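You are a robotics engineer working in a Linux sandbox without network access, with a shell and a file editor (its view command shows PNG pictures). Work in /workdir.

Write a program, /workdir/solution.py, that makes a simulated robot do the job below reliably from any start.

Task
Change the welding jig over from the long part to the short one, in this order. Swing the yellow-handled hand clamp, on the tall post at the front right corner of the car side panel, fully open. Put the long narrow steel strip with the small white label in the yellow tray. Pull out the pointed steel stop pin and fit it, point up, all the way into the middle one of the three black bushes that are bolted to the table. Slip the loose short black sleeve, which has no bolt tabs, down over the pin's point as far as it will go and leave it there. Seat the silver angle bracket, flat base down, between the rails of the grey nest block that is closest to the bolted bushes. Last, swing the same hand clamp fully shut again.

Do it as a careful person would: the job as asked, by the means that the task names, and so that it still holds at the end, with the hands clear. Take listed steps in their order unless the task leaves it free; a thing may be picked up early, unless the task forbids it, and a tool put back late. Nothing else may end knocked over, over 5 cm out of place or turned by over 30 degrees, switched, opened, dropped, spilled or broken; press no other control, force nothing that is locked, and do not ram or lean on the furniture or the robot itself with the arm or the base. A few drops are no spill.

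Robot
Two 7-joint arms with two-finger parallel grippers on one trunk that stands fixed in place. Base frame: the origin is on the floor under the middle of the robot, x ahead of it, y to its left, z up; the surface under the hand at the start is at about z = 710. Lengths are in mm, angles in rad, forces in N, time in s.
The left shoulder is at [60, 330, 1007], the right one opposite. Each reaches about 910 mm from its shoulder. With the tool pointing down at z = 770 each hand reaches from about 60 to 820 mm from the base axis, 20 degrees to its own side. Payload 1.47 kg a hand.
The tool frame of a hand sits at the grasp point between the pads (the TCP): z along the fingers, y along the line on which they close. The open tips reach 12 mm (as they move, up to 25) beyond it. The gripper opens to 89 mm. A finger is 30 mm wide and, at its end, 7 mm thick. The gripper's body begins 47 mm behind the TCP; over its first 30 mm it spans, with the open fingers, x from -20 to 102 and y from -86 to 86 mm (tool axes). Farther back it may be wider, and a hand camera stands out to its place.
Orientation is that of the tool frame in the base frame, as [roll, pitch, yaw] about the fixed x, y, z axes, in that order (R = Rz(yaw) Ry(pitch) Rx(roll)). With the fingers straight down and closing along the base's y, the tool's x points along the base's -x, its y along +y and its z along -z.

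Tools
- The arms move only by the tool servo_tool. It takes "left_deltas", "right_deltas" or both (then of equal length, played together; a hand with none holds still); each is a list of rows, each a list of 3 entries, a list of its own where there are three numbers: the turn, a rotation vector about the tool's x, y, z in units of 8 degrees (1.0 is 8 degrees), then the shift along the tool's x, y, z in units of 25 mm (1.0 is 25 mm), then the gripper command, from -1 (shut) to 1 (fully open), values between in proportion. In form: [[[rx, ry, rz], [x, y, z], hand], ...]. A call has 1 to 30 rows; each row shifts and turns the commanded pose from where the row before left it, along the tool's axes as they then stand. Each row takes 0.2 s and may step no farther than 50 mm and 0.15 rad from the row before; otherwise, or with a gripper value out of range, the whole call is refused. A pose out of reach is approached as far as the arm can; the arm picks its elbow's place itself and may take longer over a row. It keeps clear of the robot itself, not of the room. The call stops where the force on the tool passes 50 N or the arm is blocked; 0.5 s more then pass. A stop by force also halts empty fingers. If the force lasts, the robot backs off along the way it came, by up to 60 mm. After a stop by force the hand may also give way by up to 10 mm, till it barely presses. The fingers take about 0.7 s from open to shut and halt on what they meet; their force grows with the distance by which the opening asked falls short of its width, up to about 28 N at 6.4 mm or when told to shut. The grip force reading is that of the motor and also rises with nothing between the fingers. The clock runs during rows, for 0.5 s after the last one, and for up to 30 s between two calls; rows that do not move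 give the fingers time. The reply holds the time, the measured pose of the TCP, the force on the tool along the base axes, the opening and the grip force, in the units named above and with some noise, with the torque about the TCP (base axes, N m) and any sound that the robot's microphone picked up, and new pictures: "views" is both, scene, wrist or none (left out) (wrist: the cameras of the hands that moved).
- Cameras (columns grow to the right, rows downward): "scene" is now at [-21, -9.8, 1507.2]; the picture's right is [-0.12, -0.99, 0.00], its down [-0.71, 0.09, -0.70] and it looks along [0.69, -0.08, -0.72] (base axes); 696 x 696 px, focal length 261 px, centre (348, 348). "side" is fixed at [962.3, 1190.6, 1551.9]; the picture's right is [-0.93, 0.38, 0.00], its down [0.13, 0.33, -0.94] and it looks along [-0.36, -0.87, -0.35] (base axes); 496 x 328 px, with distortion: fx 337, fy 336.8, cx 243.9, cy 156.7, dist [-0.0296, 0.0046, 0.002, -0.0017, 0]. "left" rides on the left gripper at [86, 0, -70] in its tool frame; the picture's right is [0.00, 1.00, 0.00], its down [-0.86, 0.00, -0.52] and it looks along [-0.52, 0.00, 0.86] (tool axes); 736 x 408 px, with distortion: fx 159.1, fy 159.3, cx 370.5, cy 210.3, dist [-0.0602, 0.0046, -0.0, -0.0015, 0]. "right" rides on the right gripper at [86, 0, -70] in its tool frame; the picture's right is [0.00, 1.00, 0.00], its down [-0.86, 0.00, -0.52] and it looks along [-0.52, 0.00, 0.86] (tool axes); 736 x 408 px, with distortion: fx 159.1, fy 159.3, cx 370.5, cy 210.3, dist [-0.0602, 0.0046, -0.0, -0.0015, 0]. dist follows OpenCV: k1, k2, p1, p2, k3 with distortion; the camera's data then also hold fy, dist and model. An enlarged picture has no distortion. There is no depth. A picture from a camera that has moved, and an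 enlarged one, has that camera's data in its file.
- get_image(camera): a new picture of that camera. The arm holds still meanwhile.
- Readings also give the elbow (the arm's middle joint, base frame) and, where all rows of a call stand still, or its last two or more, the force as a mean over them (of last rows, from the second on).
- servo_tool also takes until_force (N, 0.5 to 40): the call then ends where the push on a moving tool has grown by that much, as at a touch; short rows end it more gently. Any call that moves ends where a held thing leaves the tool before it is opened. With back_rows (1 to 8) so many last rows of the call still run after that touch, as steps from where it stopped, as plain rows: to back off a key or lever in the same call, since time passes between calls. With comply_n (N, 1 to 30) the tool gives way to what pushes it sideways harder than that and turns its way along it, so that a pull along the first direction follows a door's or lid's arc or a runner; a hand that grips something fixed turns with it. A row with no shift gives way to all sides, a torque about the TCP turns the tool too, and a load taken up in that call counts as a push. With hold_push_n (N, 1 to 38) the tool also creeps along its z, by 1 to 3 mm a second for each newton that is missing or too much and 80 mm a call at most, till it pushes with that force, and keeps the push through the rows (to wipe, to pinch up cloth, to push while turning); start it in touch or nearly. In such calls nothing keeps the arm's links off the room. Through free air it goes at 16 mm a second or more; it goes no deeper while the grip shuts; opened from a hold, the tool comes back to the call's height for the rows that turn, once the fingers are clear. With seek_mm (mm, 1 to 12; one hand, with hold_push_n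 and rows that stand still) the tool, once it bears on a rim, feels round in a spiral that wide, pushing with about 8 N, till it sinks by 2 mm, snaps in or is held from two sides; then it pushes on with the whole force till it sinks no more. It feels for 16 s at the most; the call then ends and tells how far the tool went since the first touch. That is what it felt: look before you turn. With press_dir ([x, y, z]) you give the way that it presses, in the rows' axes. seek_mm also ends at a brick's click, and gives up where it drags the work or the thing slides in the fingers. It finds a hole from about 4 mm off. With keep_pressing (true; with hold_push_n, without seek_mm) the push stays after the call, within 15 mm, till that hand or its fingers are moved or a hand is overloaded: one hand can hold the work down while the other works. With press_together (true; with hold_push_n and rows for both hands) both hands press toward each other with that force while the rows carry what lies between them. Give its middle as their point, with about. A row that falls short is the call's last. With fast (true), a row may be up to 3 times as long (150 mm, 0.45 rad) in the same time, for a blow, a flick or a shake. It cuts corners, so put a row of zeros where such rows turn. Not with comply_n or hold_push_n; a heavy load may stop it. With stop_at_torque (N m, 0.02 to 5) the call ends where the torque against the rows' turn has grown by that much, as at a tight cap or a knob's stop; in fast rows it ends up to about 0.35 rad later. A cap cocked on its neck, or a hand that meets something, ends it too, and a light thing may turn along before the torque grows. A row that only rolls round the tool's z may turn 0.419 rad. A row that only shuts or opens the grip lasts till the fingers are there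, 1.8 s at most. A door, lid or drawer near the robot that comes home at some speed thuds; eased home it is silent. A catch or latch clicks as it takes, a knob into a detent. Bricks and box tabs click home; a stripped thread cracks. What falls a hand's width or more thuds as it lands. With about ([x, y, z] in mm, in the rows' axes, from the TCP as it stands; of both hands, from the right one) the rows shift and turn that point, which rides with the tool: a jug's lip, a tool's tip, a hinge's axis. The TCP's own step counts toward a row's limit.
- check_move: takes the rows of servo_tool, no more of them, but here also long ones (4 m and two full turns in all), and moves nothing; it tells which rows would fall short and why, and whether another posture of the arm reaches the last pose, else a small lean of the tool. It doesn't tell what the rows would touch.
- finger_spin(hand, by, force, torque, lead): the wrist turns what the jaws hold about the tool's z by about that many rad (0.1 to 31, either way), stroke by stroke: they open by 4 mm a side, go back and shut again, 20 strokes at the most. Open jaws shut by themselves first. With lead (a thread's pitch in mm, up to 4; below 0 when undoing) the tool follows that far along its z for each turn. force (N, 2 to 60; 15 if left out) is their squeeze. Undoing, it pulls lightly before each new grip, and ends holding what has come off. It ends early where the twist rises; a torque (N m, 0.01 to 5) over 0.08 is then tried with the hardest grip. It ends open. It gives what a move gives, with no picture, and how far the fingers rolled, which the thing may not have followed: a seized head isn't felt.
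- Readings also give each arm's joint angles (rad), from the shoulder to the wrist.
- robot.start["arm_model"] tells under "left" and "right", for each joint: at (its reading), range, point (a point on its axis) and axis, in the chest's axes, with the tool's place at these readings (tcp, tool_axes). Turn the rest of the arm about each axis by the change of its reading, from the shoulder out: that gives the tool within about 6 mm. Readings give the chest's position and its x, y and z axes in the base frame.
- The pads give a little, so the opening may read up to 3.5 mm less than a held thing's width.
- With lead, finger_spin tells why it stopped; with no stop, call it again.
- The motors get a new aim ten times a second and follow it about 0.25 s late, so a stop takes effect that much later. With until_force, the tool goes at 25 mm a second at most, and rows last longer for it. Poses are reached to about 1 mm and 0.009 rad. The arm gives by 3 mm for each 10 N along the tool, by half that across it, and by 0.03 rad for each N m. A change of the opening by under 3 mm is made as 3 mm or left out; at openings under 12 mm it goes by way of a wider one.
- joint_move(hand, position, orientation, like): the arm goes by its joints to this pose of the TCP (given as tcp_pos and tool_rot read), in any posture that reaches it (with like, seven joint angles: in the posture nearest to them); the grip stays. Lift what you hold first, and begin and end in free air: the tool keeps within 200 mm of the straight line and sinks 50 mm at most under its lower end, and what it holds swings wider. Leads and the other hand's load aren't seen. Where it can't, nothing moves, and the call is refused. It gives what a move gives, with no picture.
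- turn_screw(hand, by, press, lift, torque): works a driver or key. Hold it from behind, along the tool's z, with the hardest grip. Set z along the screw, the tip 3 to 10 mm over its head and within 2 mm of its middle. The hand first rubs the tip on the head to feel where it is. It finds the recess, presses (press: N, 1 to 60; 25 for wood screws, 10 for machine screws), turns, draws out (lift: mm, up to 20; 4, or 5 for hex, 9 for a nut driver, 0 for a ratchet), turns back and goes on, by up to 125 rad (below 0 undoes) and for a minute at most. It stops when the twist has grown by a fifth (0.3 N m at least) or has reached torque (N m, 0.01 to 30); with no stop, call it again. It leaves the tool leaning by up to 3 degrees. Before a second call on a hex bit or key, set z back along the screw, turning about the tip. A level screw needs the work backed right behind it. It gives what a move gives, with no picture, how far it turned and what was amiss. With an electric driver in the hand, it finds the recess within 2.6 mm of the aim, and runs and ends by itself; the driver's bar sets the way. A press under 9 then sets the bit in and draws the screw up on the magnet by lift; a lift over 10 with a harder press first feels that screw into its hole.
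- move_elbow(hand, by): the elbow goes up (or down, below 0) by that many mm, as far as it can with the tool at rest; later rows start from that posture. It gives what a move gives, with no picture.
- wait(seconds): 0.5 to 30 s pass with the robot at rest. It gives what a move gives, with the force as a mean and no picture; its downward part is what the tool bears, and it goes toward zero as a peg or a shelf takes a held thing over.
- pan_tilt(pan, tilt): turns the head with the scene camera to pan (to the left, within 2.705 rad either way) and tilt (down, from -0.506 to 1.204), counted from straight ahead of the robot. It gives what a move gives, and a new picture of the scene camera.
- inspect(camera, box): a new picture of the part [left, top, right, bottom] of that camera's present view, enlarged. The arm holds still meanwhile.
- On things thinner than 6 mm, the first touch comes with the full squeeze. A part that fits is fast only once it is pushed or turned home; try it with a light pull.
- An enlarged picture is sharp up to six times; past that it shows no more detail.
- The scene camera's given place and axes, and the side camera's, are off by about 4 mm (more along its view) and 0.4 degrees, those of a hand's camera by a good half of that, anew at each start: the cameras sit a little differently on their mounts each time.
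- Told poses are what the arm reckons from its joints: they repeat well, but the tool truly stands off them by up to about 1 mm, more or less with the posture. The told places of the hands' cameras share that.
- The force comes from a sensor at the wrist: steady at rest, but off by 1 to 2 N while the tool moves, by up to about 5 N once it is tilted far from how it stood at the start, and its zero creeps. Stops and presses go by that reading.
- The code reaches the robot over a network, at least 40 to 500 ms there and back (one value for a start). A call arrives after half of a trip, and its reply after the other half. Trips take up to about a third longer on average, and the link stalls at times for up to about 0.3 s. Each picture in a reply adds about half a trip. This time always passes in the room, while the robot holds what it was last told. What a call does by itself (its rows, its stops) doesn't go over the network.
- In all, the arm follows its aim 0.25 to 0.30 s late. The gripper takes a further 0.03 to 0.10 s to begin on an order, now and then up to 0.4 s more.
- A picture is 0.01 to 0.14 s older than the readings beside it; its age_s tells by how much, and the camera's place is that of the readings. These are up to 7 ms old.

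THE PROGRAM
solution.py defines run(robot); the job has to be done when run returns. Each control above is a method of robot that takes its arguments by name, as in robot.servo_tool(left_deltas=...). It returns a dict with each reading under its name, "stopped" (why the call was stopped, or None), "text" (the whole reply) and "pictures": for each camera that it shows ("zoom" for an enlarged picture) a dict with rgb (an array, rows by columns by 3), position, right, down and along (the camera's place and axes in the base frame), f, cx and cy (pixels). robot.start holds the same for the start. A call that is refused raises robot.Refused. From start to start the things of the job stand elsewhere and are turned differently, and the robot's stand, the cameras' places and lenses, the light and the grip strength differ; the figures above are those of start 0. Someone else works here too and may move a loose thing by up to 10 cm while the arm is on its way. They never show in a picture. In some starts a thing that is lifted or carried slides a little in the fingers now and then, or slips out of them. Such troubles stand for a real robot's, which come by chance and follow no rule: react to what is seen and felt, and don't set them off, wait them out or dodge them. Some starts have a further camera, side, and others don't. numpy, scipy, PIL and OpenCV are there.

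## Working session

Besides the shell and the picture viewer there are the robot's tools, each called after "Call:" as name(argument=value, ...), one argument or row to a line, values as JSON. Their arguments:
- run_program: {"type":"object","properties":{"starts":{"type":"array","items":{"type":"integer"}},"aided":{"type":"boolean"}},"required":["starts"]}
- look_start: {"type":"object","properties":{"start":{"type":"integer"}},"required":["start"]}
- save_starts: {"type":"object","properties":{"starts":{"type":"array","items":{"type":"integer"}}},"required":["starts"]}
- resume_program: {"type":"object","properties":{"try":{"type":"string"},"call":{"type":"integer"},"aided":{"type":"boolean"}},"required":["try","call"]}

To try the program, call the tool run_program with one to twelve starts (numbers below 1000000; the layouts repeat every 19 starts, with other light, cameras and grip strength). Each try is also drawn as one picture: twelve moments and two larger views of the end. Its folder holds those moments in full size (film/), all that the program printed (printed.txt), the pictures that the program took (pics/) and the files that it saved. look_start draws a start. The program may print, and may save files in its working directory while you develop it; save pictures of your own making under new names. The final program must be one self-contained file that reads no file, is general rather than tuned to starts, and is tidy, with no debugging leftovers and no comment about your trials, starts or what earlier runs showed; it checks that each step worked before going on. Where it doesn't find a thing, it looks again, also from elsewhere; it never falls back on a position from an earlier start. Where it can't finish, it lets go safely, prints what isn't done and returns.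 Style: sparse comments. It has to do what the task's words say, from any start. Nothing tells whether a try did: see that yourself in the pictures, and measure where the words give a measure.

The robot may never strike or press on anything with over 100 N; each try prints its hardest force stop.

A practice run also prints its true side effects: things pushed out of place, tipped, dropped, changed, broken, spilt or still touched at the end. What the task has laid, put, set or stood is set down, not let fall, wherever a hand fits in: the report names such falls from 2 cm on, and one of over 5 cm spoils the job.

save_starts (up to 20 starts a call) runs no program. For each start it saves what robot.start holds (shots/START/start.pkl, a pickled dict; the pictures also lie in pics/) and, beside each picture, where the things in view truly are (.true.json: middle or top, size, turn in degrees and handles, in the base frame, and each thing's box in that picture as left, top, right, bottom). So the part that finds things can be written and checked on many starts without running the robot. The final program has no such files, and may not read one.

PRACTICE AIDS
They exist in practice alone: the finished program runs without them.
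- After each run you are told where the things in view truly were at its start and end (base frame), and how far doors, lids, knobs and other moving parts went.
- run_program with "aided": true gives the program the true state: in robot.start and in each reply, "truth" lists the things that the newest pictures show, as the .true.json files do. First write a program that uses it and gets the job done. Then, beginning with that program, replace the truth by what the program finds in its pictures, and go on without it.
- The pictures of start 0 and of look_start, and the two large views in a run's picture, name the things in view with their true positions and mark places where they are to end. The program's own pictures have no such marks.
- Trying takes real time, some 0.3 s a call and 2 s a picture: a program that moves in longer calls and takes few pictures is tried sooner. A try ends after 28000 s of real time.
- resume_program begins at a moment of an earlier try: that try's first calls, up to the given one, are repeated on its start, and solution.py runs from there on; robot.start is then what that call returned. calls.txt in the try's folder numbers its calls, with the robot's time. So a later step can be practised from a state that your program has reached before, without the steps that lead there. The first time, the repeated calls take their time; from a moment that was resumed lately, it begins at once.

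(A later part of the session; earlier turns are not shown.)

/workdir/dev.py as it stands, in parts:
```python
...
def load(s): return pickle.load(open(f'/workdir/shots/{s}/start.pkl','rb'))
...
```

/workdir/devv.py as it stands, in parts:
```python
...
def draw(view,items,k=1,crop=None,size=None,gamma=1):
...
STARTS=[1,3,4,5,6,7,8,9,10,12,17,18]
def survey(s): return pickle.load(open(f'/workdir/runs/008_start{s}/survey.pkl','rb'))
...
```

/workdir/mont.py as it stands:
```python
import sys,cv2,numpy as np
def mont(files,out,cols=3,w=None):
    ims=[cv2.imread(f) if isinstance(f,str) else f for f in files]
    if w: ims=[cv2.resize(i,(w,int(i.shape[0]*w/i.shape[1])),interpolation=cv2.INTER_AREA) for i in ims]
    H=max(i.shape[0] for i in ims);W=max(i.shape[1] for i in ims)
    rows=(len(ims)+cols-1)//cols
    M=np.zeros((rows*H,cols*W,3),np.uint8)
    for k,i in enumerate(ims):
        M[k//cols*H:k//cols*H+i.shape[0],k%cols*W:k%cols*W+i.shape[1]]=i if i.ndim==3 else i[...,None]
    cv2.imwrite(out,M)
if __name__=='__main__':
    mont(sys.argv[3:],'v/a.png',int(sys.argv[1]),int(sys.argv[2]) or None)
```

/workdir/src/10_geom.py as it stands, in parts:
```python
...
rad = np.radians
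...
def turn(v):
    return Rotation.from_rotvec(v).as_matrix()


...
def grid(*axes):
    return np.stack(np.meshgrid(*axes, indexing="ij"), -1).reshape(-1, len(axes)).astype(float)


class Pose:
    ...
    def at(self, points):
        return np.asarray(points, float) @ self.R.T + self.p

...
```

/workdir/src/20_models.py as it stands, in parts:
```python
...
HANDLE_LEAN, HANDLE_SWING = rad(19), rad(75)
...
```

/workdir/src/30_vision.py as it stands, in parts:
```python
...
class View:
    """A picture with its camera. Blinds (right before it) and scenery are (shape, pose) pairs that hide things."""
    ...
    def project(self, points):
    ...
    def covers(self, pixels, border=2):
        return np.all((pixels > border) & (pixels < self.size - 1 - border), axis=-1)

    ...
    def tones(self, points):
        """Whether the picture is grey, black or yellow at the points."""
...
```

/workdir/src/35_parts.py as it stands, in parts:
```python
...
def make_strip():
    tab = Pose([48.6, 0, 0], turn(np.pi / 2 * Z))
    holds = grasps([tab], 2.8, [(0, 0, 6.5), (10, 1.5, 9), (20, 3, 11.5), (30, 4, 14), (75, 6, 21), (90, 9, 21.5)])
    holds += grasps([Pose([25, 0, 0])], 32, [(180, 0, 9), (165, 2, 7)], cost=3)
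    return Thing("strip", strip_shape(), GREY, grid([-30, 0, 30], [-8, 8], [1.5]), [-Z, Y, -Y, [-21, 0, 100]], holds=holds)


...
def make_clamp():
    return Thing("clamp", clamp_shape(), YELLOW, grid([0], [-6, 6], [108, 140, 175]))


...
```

```bash
cd /workdir && for r in 004 005; do echo == $r; cut -c1-200 runs/${r}_start0/printed.txt | grep -v '^\[' | head -48; done; sed -n '/^def run/,$p' runs/005_start0/solution.py | head -50
```

```text
== 004
5.8 r mv [0.4 0.3 0.9] [-0.09  0.    0.11] p [ 449.6 -450.3  799.1] f [-0.3  0.8 -0.1] tq [-0.12 -0.03  0.01] o 88.7 0.1  
7.7 r wait p [ 449.7 -450.2  799.5] f [-0.6  0.4 -0.1] tq [-0.05 -0.1   0.01] o 88.7 0.2  
9.6 r wait p [ 449.7 -450.2  799.5] f [-0.3  0.2  0. ] tq [-0.03 -0.05  0.01] o 88.7 0.1  
10.8 r zero p [ 449.7 -450.2  799.5] f [-0.1  0.5  0.1] tq [-0.07 -0.01  0.01] o 88.7 0.2  
11.8 r zero p [ 449.7 -450.2  799.5] f [-0.4  0.4 -0.4] tq [-0.06 -0.05  0.01] o 88.7 0.0  
13.0 r x+.3 p [ 449.7 -450.2  799.5] f [-0.2  0.5 -0.1] tq [-0.08 -0.03  0.  ] o 88.7 0.1  
14.1 r x+.3 p [ 450.7 -450.1  799.7] f [-0.3  0.1  0.1] tq [-0.01 -0.04  0.  ] o 88.7 0.1  
15.2 r x+.3 p [ 450.6 -450.1  799.7] f [-0.1  0.2 -0.2] tq [-0.03 -0.03  0.  ] o 88.7 0.0  
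16.4 r x+.3 p [ 450.6 -450.1  799.7] f [-0.1  0.1 -0.1] tq [-0.02 -0.03  0.01] o 88.7 0.1  
17.5 r grip 1 p [ 450.6 -450.1  799.7] f [-0.2  0.   0.1] tq [ 0.   -0.04  0.  ] o 88.7 0.1  
18.8 r mv [-0.2  0.2  0.4] [ 0.32 -0.34  0.06] p [ 450.2 -450.2  744.6] f [-0.2  0.2 -0.1] tq [-0.02 -0.03  0.01] o 88.7 0.1  
22.3 r mv [ -0.3   0.2 -17.2] [-0.09 -0.11  0.11] p [ 450.3 -450.2  722.2] f [-0.3  0.6  0.9] tq [-0.06 -0.03  0.  ] o 88.7 0.0 stopped in row 14 (right hand): the force on the tool changed by as much
23.4 r mv [-0.1 -0.5  0.2] [-0.09  0.29  0.11] p [ 450.1 -449.5  744.8] f [ 0.1 -0.1  0.5] tq [0.02 0.01 0.  ] o 88.7 0.1  
25.4 r grip 0.3 p [ 450.4 -449.5  744.7] f [0.  0.4 0.3] tq [-0.06  0.   -0.01] o 58.0 0.1  
28.1 r mv [ -0.6   0.2 -26.6] [-0.09  0.23  0.11] p [ 450.6 -450.2  731.6] f [0.  0.3 0.5] tq [-0.06 -0.06  0.01] o 58.0 0.0 stopped in row 9 (right hand): the force on the tool changed by as much as 
29.2 r mv [0.6 0.  0.2] [-0.09 -0.29 -0.52] p [ 449.4 -450.   744.8] f [ 0.   0.  -0.3] tq [0.01 0.   0.  ] o 58.0 0.0  
31.0 r grip 0 p [ 449.5 -450.1  744.6] f [ 0.   0.3 -0.2] tq [-0.04 -0.01  0.  ] o 44.1 0.2  
33.4 r mv [  0.7   0.4 -28.7] [-0.09  0.11 -0.  ] p [ 449.3 -450.4  733.7] f [0.1 0.4 0.3] tq [-0.06  0.01  0.01] o 44.1 0.0 stopped in row 8 (right hand): the force on the tool changed by as much as 
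34.6 r mv [-0.2 -1.2 -0.3] [ 0.32 -0.29 -0.12] p [ 450.2 -448.8  745.3] f [ 0.3  0.  -0.2] tq [ 0.01  0.02 -0.01] o 44.1 0.0  
36.3 r grip -0.4 p [ 449.5 -449.5  744.7] f [-0.2  0.1 -0.1] tq [-0.01 -0.04  0.  ] o 26.7 0.0  
38.5 r mv [ -0.4  -0.1 -30.3] [-0.09  0.11 -0.11] p [ 450.4 -449.9  735.3] f [-0.2  0.2  0.7] tq [-0.03 -0.03 -0.01] o 26.7 0.1 stopped in row 7 (right hand): the force on the tool changed by as much 
39.7 r mv [ 1.2 -0.6  0.6] [-0.21  0.11 -0.11] p [ 448.8 -449.4  744.4] f [ 0.   0.4 -0.6] tq [-0.05  0.01  0.01] o 26.7 0.1  
41.5 r grip -0.65 p [ 449.7 -449.7  744.6] f [ 0.   0.3 -0.2] tq [-0.05  0.    0.  ] o 15.9 0.1  
43.7 r mv [  0.1  -0.6 -30.3] [ 0.03 -0.11 -0.  ] p [ 449.9 -449.4  735.3] f [0.2 0.1 0.2] tq [-0.02  0.01  0.01] o 15.9 0.0 stopped in row 7 (right hand): the force on the tool changed by as much as 
44.8 r mv [1.  0.2 1.1] [ 0.03 -0.11 -0.  ] p [ 449.  -450.2  743.9] f [0.2 0.2 0. ] tq [-0.04  0.02  0.01] o 15.9 0.0  
46.5 r grip -1 p [ 449.5 -450.4  745. ] f [-0.1  0.1 -0.3] tq [-0.01 -0.01  0.01] o 0.0 23.4  
49.0 r mv [  0.5   0.2 -29.5] [0.02 0.   0.  ] p [ 449.5 -450.2  734.5] f [0.2 0.2 0. ] tq [-0.05  0.02  0.01] o 0.0 22.0 stopped in row 8 (right hand): the force on the tool changed by as much as was
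50.0 r mv [0.  0.2 0.9] [0.02 0.   0.  ] p [ 450.  -450.2  744.1] f [-0.1  0.2 -0.4] tq [-0.03 -0.02  0.01] o 0.0 22.7  
52.2 r grip 1 p [ 450.2 -449.6  745.2] f [ 0.3 -0.1 -0.3] tq [0.01 0.04 0.01] o 88.7 0.2  
55.0 r mv [0.6 0.3 0.8] [0.02 0.   0.  ] p [ 449.4 -400.3 1099.2] f [-0.4  0.5  0. ] tq [-0.06 -0.07  0.  ] o 88.7 0.1  
59.2 r mv [-0.4 -0.7  0.1] [0.07 0.07 0.16] p [ 520.4 -299.3 1299.9] f [ 0.   0.4 -0.4] tq [ 0.03 -0.03 -0.04] o 88.7 0.0  
63.9 r mv [ 0.45 -0.28 -0.04] [-0.28  0.01 -0.35] p [ 619.9  -81.8 1328.3] f [0.2 0.6 0.4] tq [ 0.    0.05 -0.08] o 88.7 0.1  
67.4 r mv [ 0.76  0.71 -0.37] [0.47 0.15 0.09] p [ 748.6  -71.5 1317.3] f [-0.1  0.6  0. ] tq [ 0.   -0.01 -0.08] o 88.7 0.0  
69.6 r grip -1 p [ 748.9  -71.  1316.8] f [0.4 0.8 0.5] tq [-0.07  0.01  0.21] o 27.3 28.2  
70.9 r go [-7.74 -0.42  2.12] [ 0.29 -0.74  0.28] p [ 744.6  -71.5 1318.5] f [22.6  5.3  2.2] tq [-0.03  0.23 -0.1 ] o 27.3 28.0  
5 [-1.82 -0.59  1.86  1.56  0.04 -0.16  0.52] [151.8, -172.9, 1243.2] tang -21.78494305270578 rad 7.6469646780042755
72.4 r go [ 5.38  0.63 -0.7 ] [-0.03  0.49 -0.19] p [ 718.7  -73.7 1323.9] f [ 7.2  1.9 -0.1] tq [-0.08 -0.01 -0.19] o 27.3 28.3  
10 [-1.69 -0.65  1.71  1.69  0.1  -0.32  0.54] [133.0, -155.0, 1236.1] tang -7.268730541425717 rad 1.0334772661091125
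73.5 r go [0.73 0.16 0.06] [ 0.01 -0.21 -0.13] p [ 710.4  -74.4 1324.6] f [ 3.4  1.3 -0.8] tq [-0.15  0.22 -0.06] o 27.3 28.0  
15 [-1.67 -0.71  1.67  1.73  0.16 -0.42  0.56] [131.1, -141.2, 1225.3] tang -3.5489646701589543 rad -0.5619846430384827
74.8 r go [-0.5   0.09  0.07] [-0.03 -0.   -0.02] p [ 698.6  -75.5 1324.9] f [5.6 1.3 0.2] tq [-0.14  0.2  -0.18] o 27.3 28.0  
20 [-1.66 -0.8   1.63  1.78  0.25 -0.53  0.58] [130.0, -124.3, 1210.0] tang -5.696801546722139 rad 0.08808570287100495
76.1 r go [-0.61 -0.18  0.25] [-0.02  0.21  0.16] p [ 685.7  -76.4 1323.9] f [ 5.8  0.9 -0.9] tq [-0.07  0.12 -0.09] o 27.3 27.7  
25 [-1.65 -0.88  1.6   1.82  0.34 -0.63  0.59] [130.1, -108.1, 1192.9] tang -5.7280430187724845 rad -1.519497180730133
77.5 r go [ 0.1  -0.04 -0.02] [-0.03  0.02  0.21] p [ 672.1  -77.7 1322.2] f [ 7.   1.3 -0.8] tq [-0.33 -0.1   0.1 ] o 27.3 28.3  
30 [-1.65 -0.95  1.58  1.85  0.43 -0.71  0.6 ] [129.9, -95.9, 1177.0] tang -6.801048317038349 rad -2.1524885823094055
78.8 r go [ 0.14 -0.08  0.  ] [ 0.04 -0.21 -0.01] p [ 659.4  -78.8 1319.1] f [ 6.7  2.7 -0.5] tq [-0.07 -0.02 -0.22] o 27.3 27.9  
35 [-1.66 -1.02  1.58  1.87  0.52 -0.8   0.61] [133.9, -86.0, 1161.0] tang -6.504421037565982 rad -2.4021212887562444
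== 005
5.8 l mv [ 0.1 -0.8 -0.8] [-0.09 -0.29  0.17] p [449.9 330.8 950.8] f [ 0.  -0.2  0.2] tq [ 0.02 -0.01  0.01] o 88.7 0.1  
7.6 l mv [-0.66  1.14 -0.91] [-0.15  0.23  0.12] p [543.5 285.2 832.3] f [ 0.4 -0.2  0.2] tq [ 0.02  0.05 -0.01] o 29.6 0.0  
10.7 l mv [ 0.36 -0.46  0.94] [ 0.35  0.25 -0.3 ] p [550.3 279.1 786.8] f [0.1 0.  0.3] tq [ 0.    0.03 -0.01] o 29.6 0.0  
12.7 l grip -1 p [550.3 279.3 787.1] f [-0.1 -0.1  0.5] tq [0.05 0.04 0.01] o 2.9 25.1  
14.8 l mv [-0.64  0.34 -0.96] [ 0.22  0.07 -0.02] p [551.3 278.3 818.7] f [ 0.3  0.1 -1. ] tq [-0.05  0.03 -0.01] o 2.9 24.9  
   TRUE {'centre': [556.0, 322.0, 790.0], 'size': [100.0, 32.0, 24.0], 'yaw': -90.0, 'tilt': 11, 'foot_top_z': [769.0, 812.0]}
21.8 r mv [ 0.2 -0.2  0.6] [-0.09 -0.11  0.11] p [ 349.8 -549.8  999.4] f [-0.2  0.2 -0.1] tq [-0.05 -0.02  0.  ] o 88.7 0.1  
25.3 l mv [ 1.23 -1.05  2.9 ] [-0.16  0.34 -0.11] p [ 278.3 -161.8  817.1] f [ 0.6  0.3 -0.9] tq [-0.06  0.1  -0.01] o 3.2 25.2  
27.0 l mv [ 0.13  0.95 -0.38] [ 0.11 -0.07  0.02] p [ 279.4 -163.8  759. ] f [ 0.2  0.  -0.6] tq [-0.02  0.05  0.  ] o 3.2 24.9  
29.8 l mv [  0.73   0.65 -11.78] [-0.16  0.04 -0.02] p [ 278.8 -163.5  745.4] f [0.3 0.2 0.4] tq [-0.01  0.06 -0.01] o 2.9 24.9 stopped in row 10 (left hand): the force on the tool changed by as much 
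31.4 l grip -0.43630214205186024 p [ 279.1 -162.5  745.5] f [0.2 0.2 0.1] tq [-0.03  0.02  0.  ] o 24.9 0.1  
32.7 l mv [ 0.7 -0.1  0.8] [ 0.   -0.    0.11] p [ 278.4 -162.4  814.7] f [ 0.4 -0.4  0. ] tq [ 0.07  0.05 -0.02] o 24.9 0.0  
   TRUE {'centre': [324.0, -144.0, 726.0], 'size': [100.0, 32.0, 24.0], 'yaw': -151.0, 'tilt': 0, 'foot_top_z': [714.0, 738.0]}
37.5 l mv [-1.6  0.5  0.1] [ 0.21 -0.4  -0.12] p [401.6 399.5 899.9] f [-0.1  0.2  0. ] tq [-0.03 -0.02  0.  ] o 24.9 0.2  
40.4 r mv [ 0.93 -0.44 -0.05] [ 0.33 -0.16 -0.12] p [ 523.9 -280.1  830.5] f [ 0.   0.3 -0.1] tq [-0.05  0.01 -0.02] o 39.7 0.1  
44.0 r mv [-0.27  0.16 -0.45] [-0.23  0.24 -0.06] p [ 525.1 -280.7  775.9] f [0.2 0.2 0.4] tq [-0.01  0.03  0.01] o 39.7 0.0  
49.3 r settle 3 [ 0.73  0.06 -0.15] [ 0.04 -0.02 -0.01] p [ 524.1 -280.6  775.6] f [ 0.1  0.1 -0.2] tq [-0.01  0.    0.01] o 39.7 0.1  
51.3 r grip -1 p [ 525.5 -280.6  775.7] f [ 0.4 -0.2  0.1] tq [0.03 0.04 0.01] o 18.0 27.8  
52.9 r mv [ 0.33 -0.24  0.45] [ 0.01  0.09 -0.07] p [ 524.5 -280.3  778. ] f [ 2.3  0.2 -1.7] tq [-0.03 -0.04  0.  ] o 18.0 27.8  
54.1 r mv [ 0.13 -0.24  0.35] [ 0.03 -0.02 -0.01] p [ 524.7 -280.3  785.1] f [ 0.4  0.2 -1. ] tq [-0.04 -0.04  0.  ] o 18.0 27.6  
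55.6 r mv [ 0.03  0.36 -0.45] [ 0.03 -0.02 -0.01] p [ 524.8 -280.9  795.9] f [ 0.2  0.1 -1.7] tq [-0.01 -0.05 -0.01] o 18.0 28.4  
57.0 r mv [ 0.33  0.06 -0.45] [ 0.03 -0.02 -0.07] p [ 524.5 -280.6  805.9] f [ 0.3  0.3 -1.4] tq [-0.04  0.03  0.01] o 18.0 27.9  
58.5 r mv [-0.17  0.16 -0.05] [ 0.03 -0.02 -0.01] p [ 525.  -280.7  820.5] f [ 0.1  0.6 -0.9] tq [-0.08  0.03 -0.01] o 18.0 27.4  
   TRUE {'centre': [529.0, -280.0, 795.0], 'size': [26.0, 26.0, 80.0], 'yaw': -90.0, 'tilt': 0, 'foot_top_z': [755.0, 835.0]}
61.6 r mv [-0.66  0.2  -0.45] [-0.57  0.09 -0.03] p [466.8 -80.2 830.9] f [ 0.1 -0.3 -1.7] tq [ 0.04 -0.02  0.02] o 18.0 27.7  
63.5 r mv [ 0.24 -0.48  0.95] [0.45 0.14 0.21] p [525.9  97.  814.5] f [ 0.1  0.2 -0.8] tq [-0.02  0.    0.  ] o 18.0 28.0  
66.1 r settle 2 [-0.16 -0.08  0.05] [-0.18  0.34  0.19] p [526.3  96.6 815.4] f [ 0.2  0.3 -1. ] tq [-0.04  0.03 -0.01] o 18.0 28.1  
   TRUE {'centre': [530.0, 100.0, 790.0], 'size': [26.0, 26.0, 80.0], 'yaw': -54.0, 'tilt': 0, 'foot_top_z': [750.0, 830.0]}
68.7 r mv [0.04 0.02 0.65] [ 0.27 -0.17  0.25] p [527.1  96.5 808.8] f [ 0.3  0.  -0.7] tq [-0.01  0.07  0.02] o 18.0 27.7  
70.0 r settle 1 [0.24 0.12 0.15] [-0.11  0.25 -0.27] p [526.9  96.4 809.3] f [-0.1  0.3 -0.9] tq [-0.04 -0.03  0.  ] o 18.0 27.7  
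72.2 r mv [ 0.04 -0.18  0.25] [ 0.3  -0.3  -0.28] p [527.1  96.7 795.2] f [ 0.2  0.1 -1.2] tq [-0.02  0.03  0.  ] o 18.0 28.4  
73.7 r mv [-0.26  0.52 -0.85] [-0.15  0.3   0.31] p [526.4  97.5 810.3] f [ 0.2  0.3 -1.1] tq [-0.04  0.02  0.  ] o 18.0 27.8  
79.0 r settle 3 [ 0.04 -0.38  0.15] [-0.22 -0.31  0.32] p [526.1  98.4 809.3] f [-0.1  0.4 -1. ] tq [-0.07 -0.01 -0.01] o 18.0 28.0  
81.2 r mv [-0.16  0.72 -0.15] [ 0.01  0.13 -0.21] p [526.3  97.3 795.6] f [-0.2  0.4 -1.2] tq [-0.09 -0.02 -0.01] o 18.0 27.9  
82.7 r mv [ 0.04 -0.58 -0.05] [-0.08  0.04 -0.23] p [528.1  97.1 809.5] f [-0.1  0.3 -1.1] tq [-0.06  0.   -0.01] o 18.0 28.1  
88.2 r settle 3 [-0.46  0.72  0.25] [ 0.36  0.06 -0.28] p [528.6  95.8 809.2] f [-0.2  0.3 -1. ] tq [-0.05 -0.02 -0.01] o 18.0 28.0  
90.5 r mv [ 0.64  0.22 -0.65] [-0.16  0.05 -0.25] p [527.5  96.3 796.1] f [-0.4  0.3 -1. ] tq [-0.02 -0.03 -0.01] o 18.0 27.8  
92.0 r mv [-0.16 -0.08  0.15] [-0.16  0.05  0.27] p [523.8  96.6 809.3] f [ 0.4  0.2 -1.5] tq [-0.03  0.04  0.  ] o 18.0 27.3  
92.0 r settle 0 [-0.16 -0.08  0.15] [-0.16  0.05  0.27] p [523.8  96.6 809.3] f [ 0.4  0.2 -1.5] tq [-0.03  0.04  0.  ] o 18.0 27.3  
94.3 r mv [-1.66  0.52 -0.65] [-0.15  0.3   0.31] p [525.3  96.  796.1] f [ 2.5  0.5 -0.8] tq [ 0.02 -0.13  0.01] o 18.0 27.8  
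95.8 r mv [ 1.54 -0.68  0.85] [ 0.23 -0.29 -0.17] p [524.6  97.2 808.6] f [ 0.2  0.3 -1.3] tq [-0.03  0.04  0.  ] o 18.0 27.8  
101.0 r settle 3 [-0.46 -0.38  0.15] [-0.29 -0.14 -0.18] p [526.6  96.9 809.3] f [ 0.3  0.4 -1. ] tq [-0.06  0.05 -0.01] o 18.0 28.2  
106.3 r mv [-1.06 -0.68 -4.95] [-0.07  0.21  0.42] p [527.2  97.2 775.4] f [-0.3  0.   0. ] tq [-0.01 -0.03 -0.01] o 18.0 28.5 stopped in row 20 (right hand): the force on the tool changed by as much 
108.0 r grip -0.09808342728297637 p [527.2  97.2 775.4] f [ 0.  -0.1  0.1] tq [0. 0. 0.] o 40.0 0.0  
109.5 r mv [ 0.5  0.1 -0.1] [-0.08  0.09  0.  ] p [526.7  97.1 830.5] f [ 0.   0.5 -0.1] tq [-0.06 -0.01 -0.01] o 40.0 0.1  
   TRUE {'centre': [530.0, 101.0, 750.0], 'size': [26.0, 26.0, 80.0], 'yaw': -54.0, 'tilt': 0, 'foot_top_z': [710.0, 790.0]}
113.4 r mv [-0.8  0.6 -0.5] [ 0.03  0.23 -0.23] p [ 400.8 -200.6  900.5] f [0.1 0.6 0.3] tq [-0.08  0.   -0.01] o 40.0 0.1  
116.7 r mv [-1.1 -1.7 -1.7] [-0.03 -0.23  0.11] p [ 351.1 -498.3  951.7] f [-0.2  0.5 -0.3] tq [-0.07 -0.02 -0.01] o 40.0 0.0  
def run(robot):
    L=Arm(robot,'left');R=Arm(robot,'right')
    T={t['name']:t for t in robot.start['truth']}
    up=np.array([0,0,1.])
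    def tell(n): print('   TRUE',tr(robot.get_image(camera='scene'),n))
    # strip
    c=np.array(T['test coupon']['centre']);S=rz(D(-90))@rv([0,-D(10),0])
    G=S@rz(D(90))@pose(0,D(10));tip=c+S@[48.5,0,-12+2+2+3]
    g=tip-25*G[:,2]
    L.move([450,330,950],pose(0));L.g=gv(30)
    L.move(g-G[:,2]*45,G);zoom(L,c,3)
    L.move(g,G,step=10,until_force=6);zoom(L,c,2)
    L.grip(-1);zoom(L,c,2)
    L.move(g+up*30,step=10);zoom(L,c+up*30,2);tell('test coupon')
    t=np.array(T['pin tray']['centre']);h=np.arctan2(t[1]-330,t[0]-60)
    Q=pose(h,D(10));S2=Q@G.T@S;c2=np.r_[t[:2],712+12];p=c2+S2@S.T@(g-c)
    R.move([350,-550,1000],pose(0))
    L.move([p[0],p[1],820],Q);print(L.q,L.o['left_elbow']);robot.get_image(camera='left')
    L.move(p+up*15);L.move(p-up*10,step=2,until_force=4);L.grip(gv(25));L.move(L.p+up*70);robot.get_image(camera='left');tell('test coupon')
    L.move([400,400,900],pose(0))
    # pin
    P=np.array(T['locating pin']['centre']);B=np.array(T['middle pin bush']['top'])
    G=pose(D(6),D(12));g=np.r_[P[:2],751]-25*G[:,2]
    R.g=gv(40);R.move(g+up*55,G);zoom(R,P+up*5,4)
    R.move(g,G,step=10,until_force=6);settle(R,g,G);zoom(R,P-up*10,4)
    R.grip(-1);zoom(R,P-up*10,4)
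    for k in (3,10,20,30,45):
        R.move(g+up*k,G,step=5)
    zoom(R,P+up*15,4);tell('locating pin')
    Q=pose(D(42),D(12));p=np.r_[B[:2],751]-25*Q[:,2]
    R.move([p[0]-60,-80,p[2]+55],pose(D(25),D(12)))
    R.move(p+up*40,Q);settle(R,p+up*40,Q);print(R.q,R.o['right_elbow']);zoom(R,B+up*45,4);tell('locating pin')
    for dx,dy in [(1,0),(0,1.5),(2,0),(-2.5,0),(0,0)]:
        q=p+[dx,dy,0];R.move(q+up*34,Q,step=5);settle(R,q+up*34,Q)
        R.move(q+up*(20 if dx or dy else -5),Q,step=2,until_force=8)
    zoom(R,B+up*35,4)
    R.grip(gv(40));R.move(R.p+up*55);zoom(R,B+up*45,4);tell('locating pin')
    R.move([400,-200,900],pose(0));R.move([350,-500,950],pose(0))
    # sleeve
    s=np.array(T['spare bush']['centre']);G=pose(D(-70));g=np.r_[s[:2],710+6+25]
    L.g=gv(65);L.move(g+up*60,G);zoom(L,s,4);L.move(g,G,step=10,until_force=6);settle(L,g,G);L.grip(-1);zoom(L,s,4)
    L.move(g+up*90,step=20);zoom(L,s+up*90,4)
    Q=pose(D(-25));p=np.r_[B[:2],746+31]
    L.move(p+up*52,Q);settle(L,p+up*52,Q);zoom(L,B+up*80,3);tell('spare bush')
    L.move(p-up*6,Q,step=3,until_force=8);zoom(L,B+up*50,3)
    L.grip(gv(65));L.move(L.p+up*60);zoom(L,B+up*50,3);tell('spare bush')
    # bracket
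    b=np.array(T['gusset bracket']['centre']);S=rz(D(T['gusset bracket']['yaw']))
    G=pose(D(T['gusset bracket']['yaw']));g=b+S@[0,23.5,-18+15+25]
    L.g=gv(30);L.move(g+up*100,G);L.move(g+up*45,G);zoom(L,b,3);L.move(g,G,step=10,until_force=6);settle(L,g,G);L.grip(-1);zoom(L,b,2.5)
```

View /workdir/runs/005_start0/film.png

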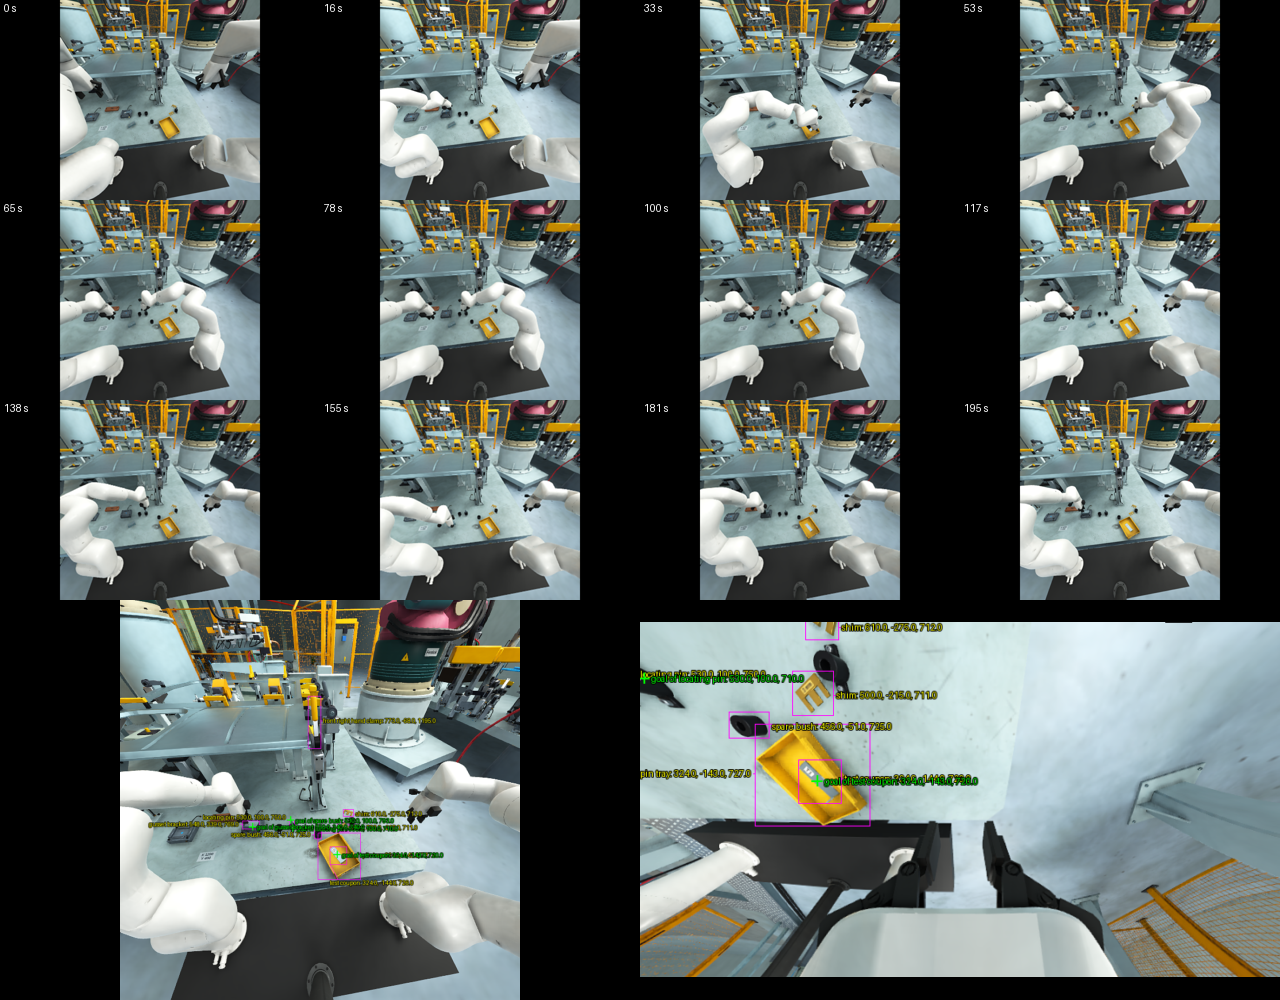

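```bash
cd /workdir && cut -c1-170 runs/004_start0/printed.txt | sed -n '49,75p'; sed -n '/^def run/,$p' runs/004_start0/solution.py | tail -22; python3 -c "
from dev import *
s=load(0);print(s['arm_model']['left']);print(s['text'][:1500])"
```

```text
78.8 r go [ 0.14 -0.08  0.  ] [ 0.04 -0.21 -0.01] p [ 659.4  -78.8 1319.1] f [ 6.7  2.7 -0.5] tq [-0.07 -0.02 -0.22] o 27.3 27.9  
35 [-1.66 -1.02  1.58  1.87  0.52 -0.8   0.61] [133.9, -86.0, 1161.0] tang -6.504421037565982 rad -2.4021212887562444
80.2 r go [ 0.59 -0.19  0.13] [ 0.03 -0.   -0.01] p [ 646.6  -79.8 1314.8] f [6.1 1.4 0.2] tq [-0.37  0.13 -0.14] o 27.3 27.6  
40 [-1.67 -1.09  1.59  1.88  0.62 -0.88  0.6 ] [139.1, -77.0, 1142.0] tang -5.856538491495663 rad -2.0483971276243915
81.5 r go [-0.05 -0.27 -0.12] [ 0.11 -0.07 -0.09] p [ 635.3  -80.8 1309.8] f [4.1 1.8 0.3] tq [-0.1   0.2  -0.25] o 27.3 27.7  
45 [-1.7  -1.15  1.6   1.87  0.73 -0.95  0.6 ] [146.0, -70.0, 1124.1] tang -3.943462919963027 rad -1.6006975497357459
82.8 r go [-0.4  -0.39 -0.28] [0.02 0.08 0.23] p [ 624.2  -81.7 1303.7] f [5.9 1.8 0.3] tq [-0.24  0.02 -0.14] o 27.3 27.8  
50 [-1.73 -1.22  1.61  1.85  0.84 -1.02  0.58] [155.0, -66.0, 1106.1] tang -5.323852292136177 rad -2.8646492209503744
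84.1 r go [-0.15 -0.27 -0.13] [0.01 0.24 0.06] p [ 613.1  -82.8 1296.3] f [6.2 2.7 1.3] tq [-0.15 -0.04 -0.33] o 27.3 28.0  
55 [-1.76 -1.28  1.63  1.82  0.95 -1.09  0.56] [165.1, -64.2, 1089.1] tang -5.950015134671515 rad -2.7344795490903113
85.4 r go [-0.23 -0.29 -0.4 ] [ 0.08 -0.06 -0.09] p [ 603.   -83.7 1288.4] f [7.4 4.1 0.8] tq [-0.21 -0.13 -0.27] o 27.3 28.1  
60 [-1.79 -1.32  1.65  1.78  1.04 -1.16  0.55] [174.0, -64.0, 1074.0] tang -6.355352531415371 rad -4.489078867983917
86.8 r go [ 0.33 -0.34  0.28] [-0.02 -0.02  0.09] p [ 593.   -84.5 1278.7] f [7.4 3.5 0.8] tq [-0.21 -0.09 -0.14] o 27.3 28.1  
65 [-1.83 -1.37  1.67  1.72  1.14 -1.23  0.51] [186.0, -65.1, 1060.1] tang -5.9029300564981755 rad -4.986565907822736
88.2 r go [ 0.32 -0.21 -0.04] [-0.12 -0.11  0.25] p [ 584.4  -85.4 1269.2] f [4.9 4.3 0.9] tq [-0.2   0.17 -0.58] o 27.3 27.8  
70 [-1.88 -1.41  1.68  1.65  1.23 -1.3   0.48] [198.0, -68.9, 1047.0] tang -4.0059806781871545 rad -3.5378565366461787
89.3 r go [ 0.17 -0.44 -0.08] [-0.13 -0.01  0.08] p [ 579.8  -85.6 1263. ] f [4.9 5.5 0.6] tq [-0.09  0.16 -0.55] o 27.3 27.5  
73 [-1.91 -1.44  1.69  1.6   1.28 -1.34  0.45] [207.0, -73.0, 1040.0] tang -3.6355082092486217 rad -4.006825289031251
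90.4 r go [ 0.29 -0.41  0.22] [ 0.15 -0.1  -0.2 ] p [ 576.7  -85.9 1258.4] f [2.8 5.4 0.7] tq [-0.12  0.22 -0.31] o 27.3 28.0  
75 [-1.93 -1.46  1.69  1.58  1.3  -1.37  0.45] [211.8, -76.0, 1035.0] tang -2.405647966567927 rad -2.331786189465096
91.5 r go [-2.14 -0.56 -3.57] [ 0.02 -0.51 -0.03] p [ 576.3  -86.  1257.8] f [11.4  7.9  8.8] tq [-0.11  0.37 -0.46] o 27.3 28.2  
77 [-1.95 -1.5   1.66  1.53  1.36 -1.36  0.44] [218.0, -77.9, 1023.9] tang -13.84333784955588 rad -5.601292930599064
92.5 r go [-1.02 -0.4  -5.37] [ 0.16 -0.2  -0.08] p [ 572.5  -86.4 1255.1] f [18.6  9.2 19.1] tq [-0.19  0.39 -0.36] o 27.5 27.8  
79 [-1.98 -1.54  1.63  1.49  1.42 -1.37  0.43] [224.1, -81.8, 1014.0] tang -26.201065474480835 rad -7.268722595030743
t: 92.5
left_tcp_pos: [326.9, 330.4, 1228.7]
left_tool_rot: [-3.138, -0.004, 3.14]
    R.move([450,-400,1100],pose(0))
    R.move([520,-300,1300],pose(D(45),D(75)));print(R.q)
    robot.get_image(camera='right')
    zoom(R,(730,-72,1250),2)
    piv=np.array([701.,-75,1175]);ax=unit([.09,-1,0]);h0=unit([46,4,135])
    Q=pose(D(5),D(85));g=piv+150*h0
    R.move(g-Q[:,2]*130,Q);print(R.q)
    robot.get_image(camera='right')
    zoom(R,(730,-72,1270),2)
    R.move(g,Q,step=20)
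    robot.get_image(camera='right')
    R.grip(-1)
    for a in list(range(5,75,5))+[73,75,77,79]:
        T=rv(ax*D(a))
        o=R.go(piv+T@(g-piv),T@Q,step=10)
        print(a,R.q,R.o['right_elbow'],'tang',R.f@np.cross(ax,T@h0),'rad',R.f@(T@h0))
        if o['stopped'] or np.linalg.norm(R.f)>35: break
    print(o['text'])
    robot.get_image(camera='scene');robot.get_image(camera='right');robot.inspect(camera='side',box=[110,70,260,170])
    R.grip(1)
    R.go(R.p-R.R[:,2]*70)
    robot.get_image(camera='right');robot.inspect(camera='side',box=[110,70,260,170])
{'at': [-1.05924, -0.70215, 0.49882, 1.73084, 0.35221, 2.0279, 2.63423], 'range': [[-3.05433, 3.05433], [-2.02458, 2.05949], [-3.05433, 3.05433], [-0.05236, 3.15905], [-3.05433, 3.05433], [-1.65806, 3.10669], [-3.05433, 3.05433]], 'point': [[60.0, 330.0, 0.0], [60.0, 330.0, 0.0], [-32.6, 165.0, 223.7], [6.5, 183.4, 253.5], [260.8, 293.9, 469.0], [260.8, 293.9, 469.0], [327.0, 330.4, 371.7]], 'axis': [[0.0, 0.0, -1.0], [-0.872, 0.4896, 0.0], [0.3162, 0.5632, -0.7635], [-0.587, 0.7484, 0.3089], [-0.7862, -0.4357, -0.4383], [-0.4842, 0.8749, -0.0012], [0.0024, 0.0028, 1.0]], 'slides': [False, False, False, False, False, False, False], 'tcp': [326.7, 330.0, 221.9], 'tool_axes': [[-1.0, 0.0019, 0.0024], [0.0019, 1.0, -0.0028], [-0.0024, -0.0028, -1.0]]}
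t: 0.0
left_tcp_pos: [326.7, 329.9, 1228.8]
left_tool_rot: [-3.138, -0.002, 3.14]
left_wrist_force: [0.0, 0.0, 0.0]
left_ft_torque: [0.0, 0.0, 0.0]
left_opening: 88.7
left_grip_force: 0.0
left_joint angles: [-1.059, -0.702, 0.499, 1.731, 0.353, 2.028, 2.634]
left_elbow: [6.1, 183.0, 1260.1]
right_tcp_pos: [327.0, -329.9, 1229.4]
right_tool_rot: [-3.141, 0.0, 3.141]
right_wrist_force: [0.0, 0.0, 0.0]
right_ft_torque: [0.0, 0.0, 0.0]
right_opening: 88.7
right_grip_force: 0.0
right_joint angles: [1.054, -0.7, -0.497, 1.73, -0.349, 2.025, -2.639]
right_elbow: [6.1, -476.0, 1260.9]
chest position: [-0.1, 0.2, 1006.7]
chest axes: [[1.0, 0.0, 0.0], [0.0, 1.0, 0.0], [0.0, 0.0, 1.0]]
head pan, tilt: [-0.12, 0.798]
```

View /workdir/runs/004_start0/film.png

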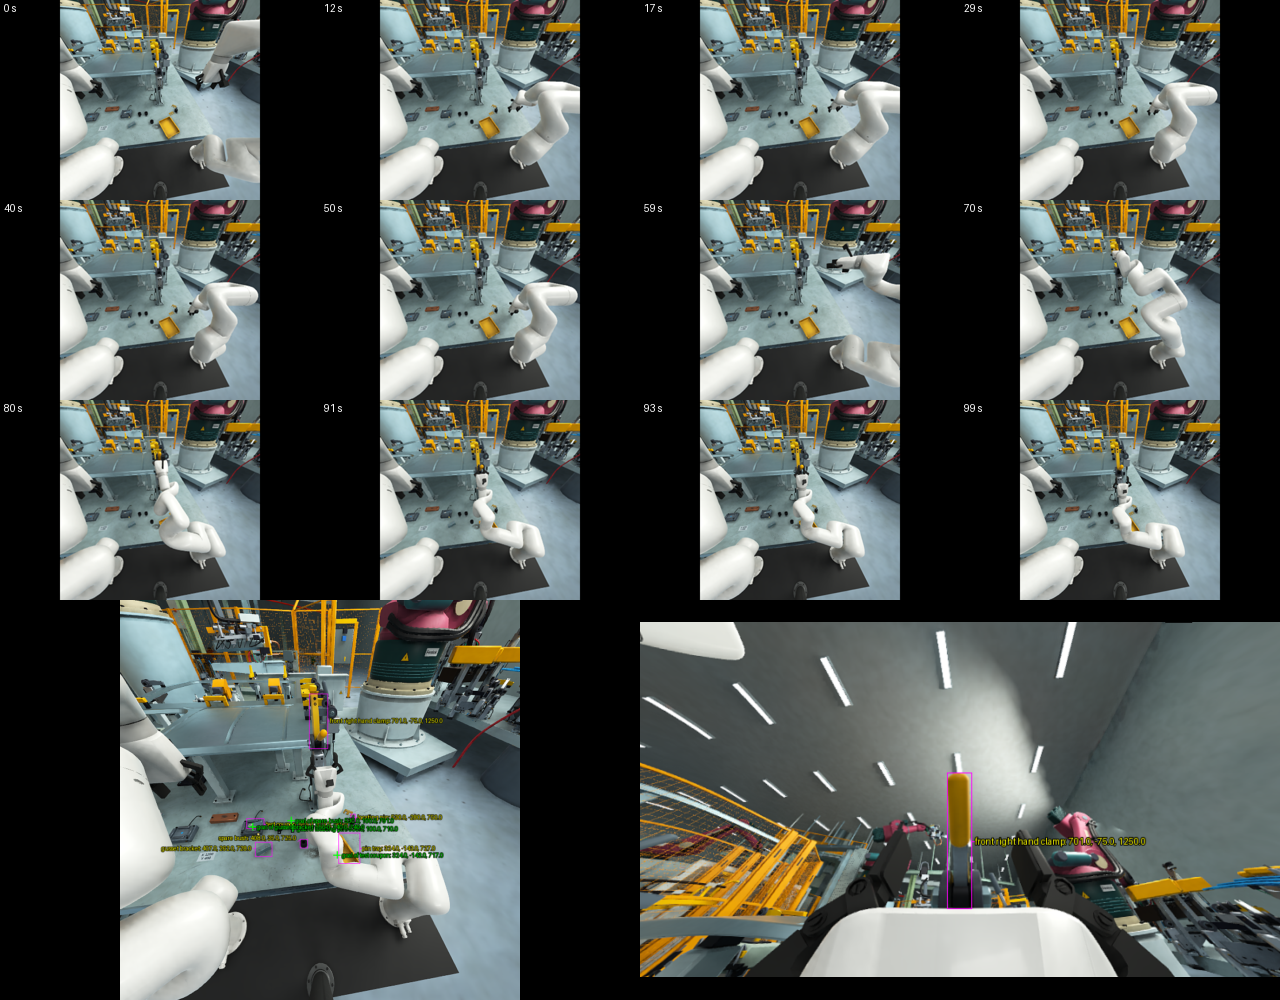

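```bash
cd /workdir && cat > t5.py <<'E'
from devv import *
th=make_clamp();st=make_strip();ims=[]
for s in STARTS:
    d=survey(s);T=d['truth'];V=[View(t) for t in d['tiles']];v=V[3]
    t=np.array(T['front right hand clamp']['pivot']);p=Pose(t,turn(rad(5)*Z)@turn(HANDLE_LEAN*Y))
    p,sup=fit(v,th.shape,p,[30,15,15,1,2,9],5)
    off=np.array(T['middle pin bush']['top'])-[530,100,710]
    q=Pose(np.array([555,321,748.])+off,turn(rad(-90)*Z));best=(0,)
    for vv in V[1:3]:
        if not vv.covers(vv.project(q.p),30): continue
        t0=time.time();qq,s2=fit(vv,st.shape,q,[15,15,6,3,12,9],5)
        g=cv2.GaussianBlur(vv.rgb,(0,0),.8).mean(2)
        val=lambda P:g[tuple(np.rint(vv.project(qq.at(P))).astype(int).T[::-1])].round()
        best=max(best,(round(s2,2),round(time.time()-t0,1),val(grid([-38,-21],[-4.5,4.5],[2.8])).tolist(),val(grid([-5,25],[-7,7],[2.8])).tolist(),(qq.p-off).round().tolist(),np.degrees(np.arcsin(qq.R[2,0])).round()))
    print(s,round(sup,2),(p.p-t).round(),v.tones(p.at(th.marks)),v.tones(p.p[None]),v.rgb[tuple(np.rint(v.project(p.p)).astype(int)[::-1])],best)
    ims.append(draw(v,[(th.shape,p)],1,20,260))
mont(ims,'v/a.png',12)
E
python3 t5.py
```

```text
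1 0.83 [3. 6. 0.] [2 2 2 2 2 2] [1] [55 58 69] (0.88, 0.2, [236.0, 201.0, 240.0, 240.0], [128.0, 126.0, 124.0, 123.0], [559.0, 331.0, 745.0], np.float64(7.0))
3 0.83 [ 2. -2. -2.] [2 2 2 2 2 2] [1] [48 52 60] (0.92, 0.2, [214.0, 167.0, 215.0, 218.0], [113.0, 112.0, 109.0, 109.0], [556.0, 321.0, 747.0], np.float64(8.0))
4 0.81 [ 1. -4. -6.] [2 2 2 2 2 2] [0] [ 83  88 102] (0.94, 0.2, [221.0, 206.0, 214.0, 226.0], [135.0, 135.0, 140.0, 139.0], [553.0, 316.0, 745.0], np.float64(6.0))
5 0.84 [ 2.  5. -1.] [2 2 2 2 2 2] [0] [62 67 81] (0.88, 0.2, [228.0, 205.0, 223.0, 226.0], [128.0, 128.0, 122.0, 123.0], [560.0, 329.0, 743.0], np.float64(7.0))
6 0.81 [ 5.  5. -2.] [2 2 2 2 2 2] [0] [83 84 92] (0.95, 0.2, [218.0, 198.0, 206.0, 217.0], [120.0, 122.0, 119.0, 119.0], [554.0, 322.0, 746.0], np.float64(6.0))
7 0.81 [-3.  0. -8.] [2 2 2 2 2 2] [0] [70 69 75] (0.93, 0.2, [226.0, 188.0, 227.0, 225.0], [124.0, 124.0, 122.0, 121.0], [545.0, 321.0, 744.0], np.float64(7.0))
8 0.81 [4. 2. 3.] [2 2 2 2 2 2] [0] [ 74  84 108] (0.9, 0.2, [215.0, 183.0, 211.0, 220.0], [129.0, 131.0, 127.0, 125.0], [561.0, 319.0, 746.0], np.float64(7.0))
9 0.81 [ 1.  5. -1.] [2 2 2 2 2 2] [1] [50 56 69] (0.92, 0.2, [244.0, 214.0, 242.0, 244.0], [132.0, 132.0, 129.0, 128.0], [556.0, 326.0, 742.0], np.float64(7.0))
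10 0.84 [ 3.  5. -9.] [2 2 2 2 2 2] [1] [42 43 47] (0.86, 0.2, [180.0, 124.0, 172.0, 183.0], [96.0, 94.0, 91.0, 90.0], [554.0, 329.0, 743.0], np.float64(8.0))
12 0.78 [-1. -8. -4.] [2 2 2 2 2 2] [0] [ 93 100 113] (0.86, 0.1, [232.0, 202.0, 236.0, 237.0], [140.0, 140.0, 140.0, 140.0], [556.0, 317.0, 743.0], np.float64(8.0))
17 0.79 [ 4.  6. -3.] [2 2 2 2 2 2] [0] [47 50 58] (0.83, 0.2, [232.0, 224.0, 231.0, 233.0], [138.0, 137.0, 136.0, 132.0], [561.0, 334.0, 741.0], np.float64(6.0))
18 0.8 [-6.  1. -1.] [2 2 2 2 2 2] [0] [71 73 91] (0.93, 0.2, [199.0, 160.0, 196.0, 201.0], [118.0, 120.0, 115.0, 114.0], [547.0, 326.0, 745.0], np.float64(8.0))
```

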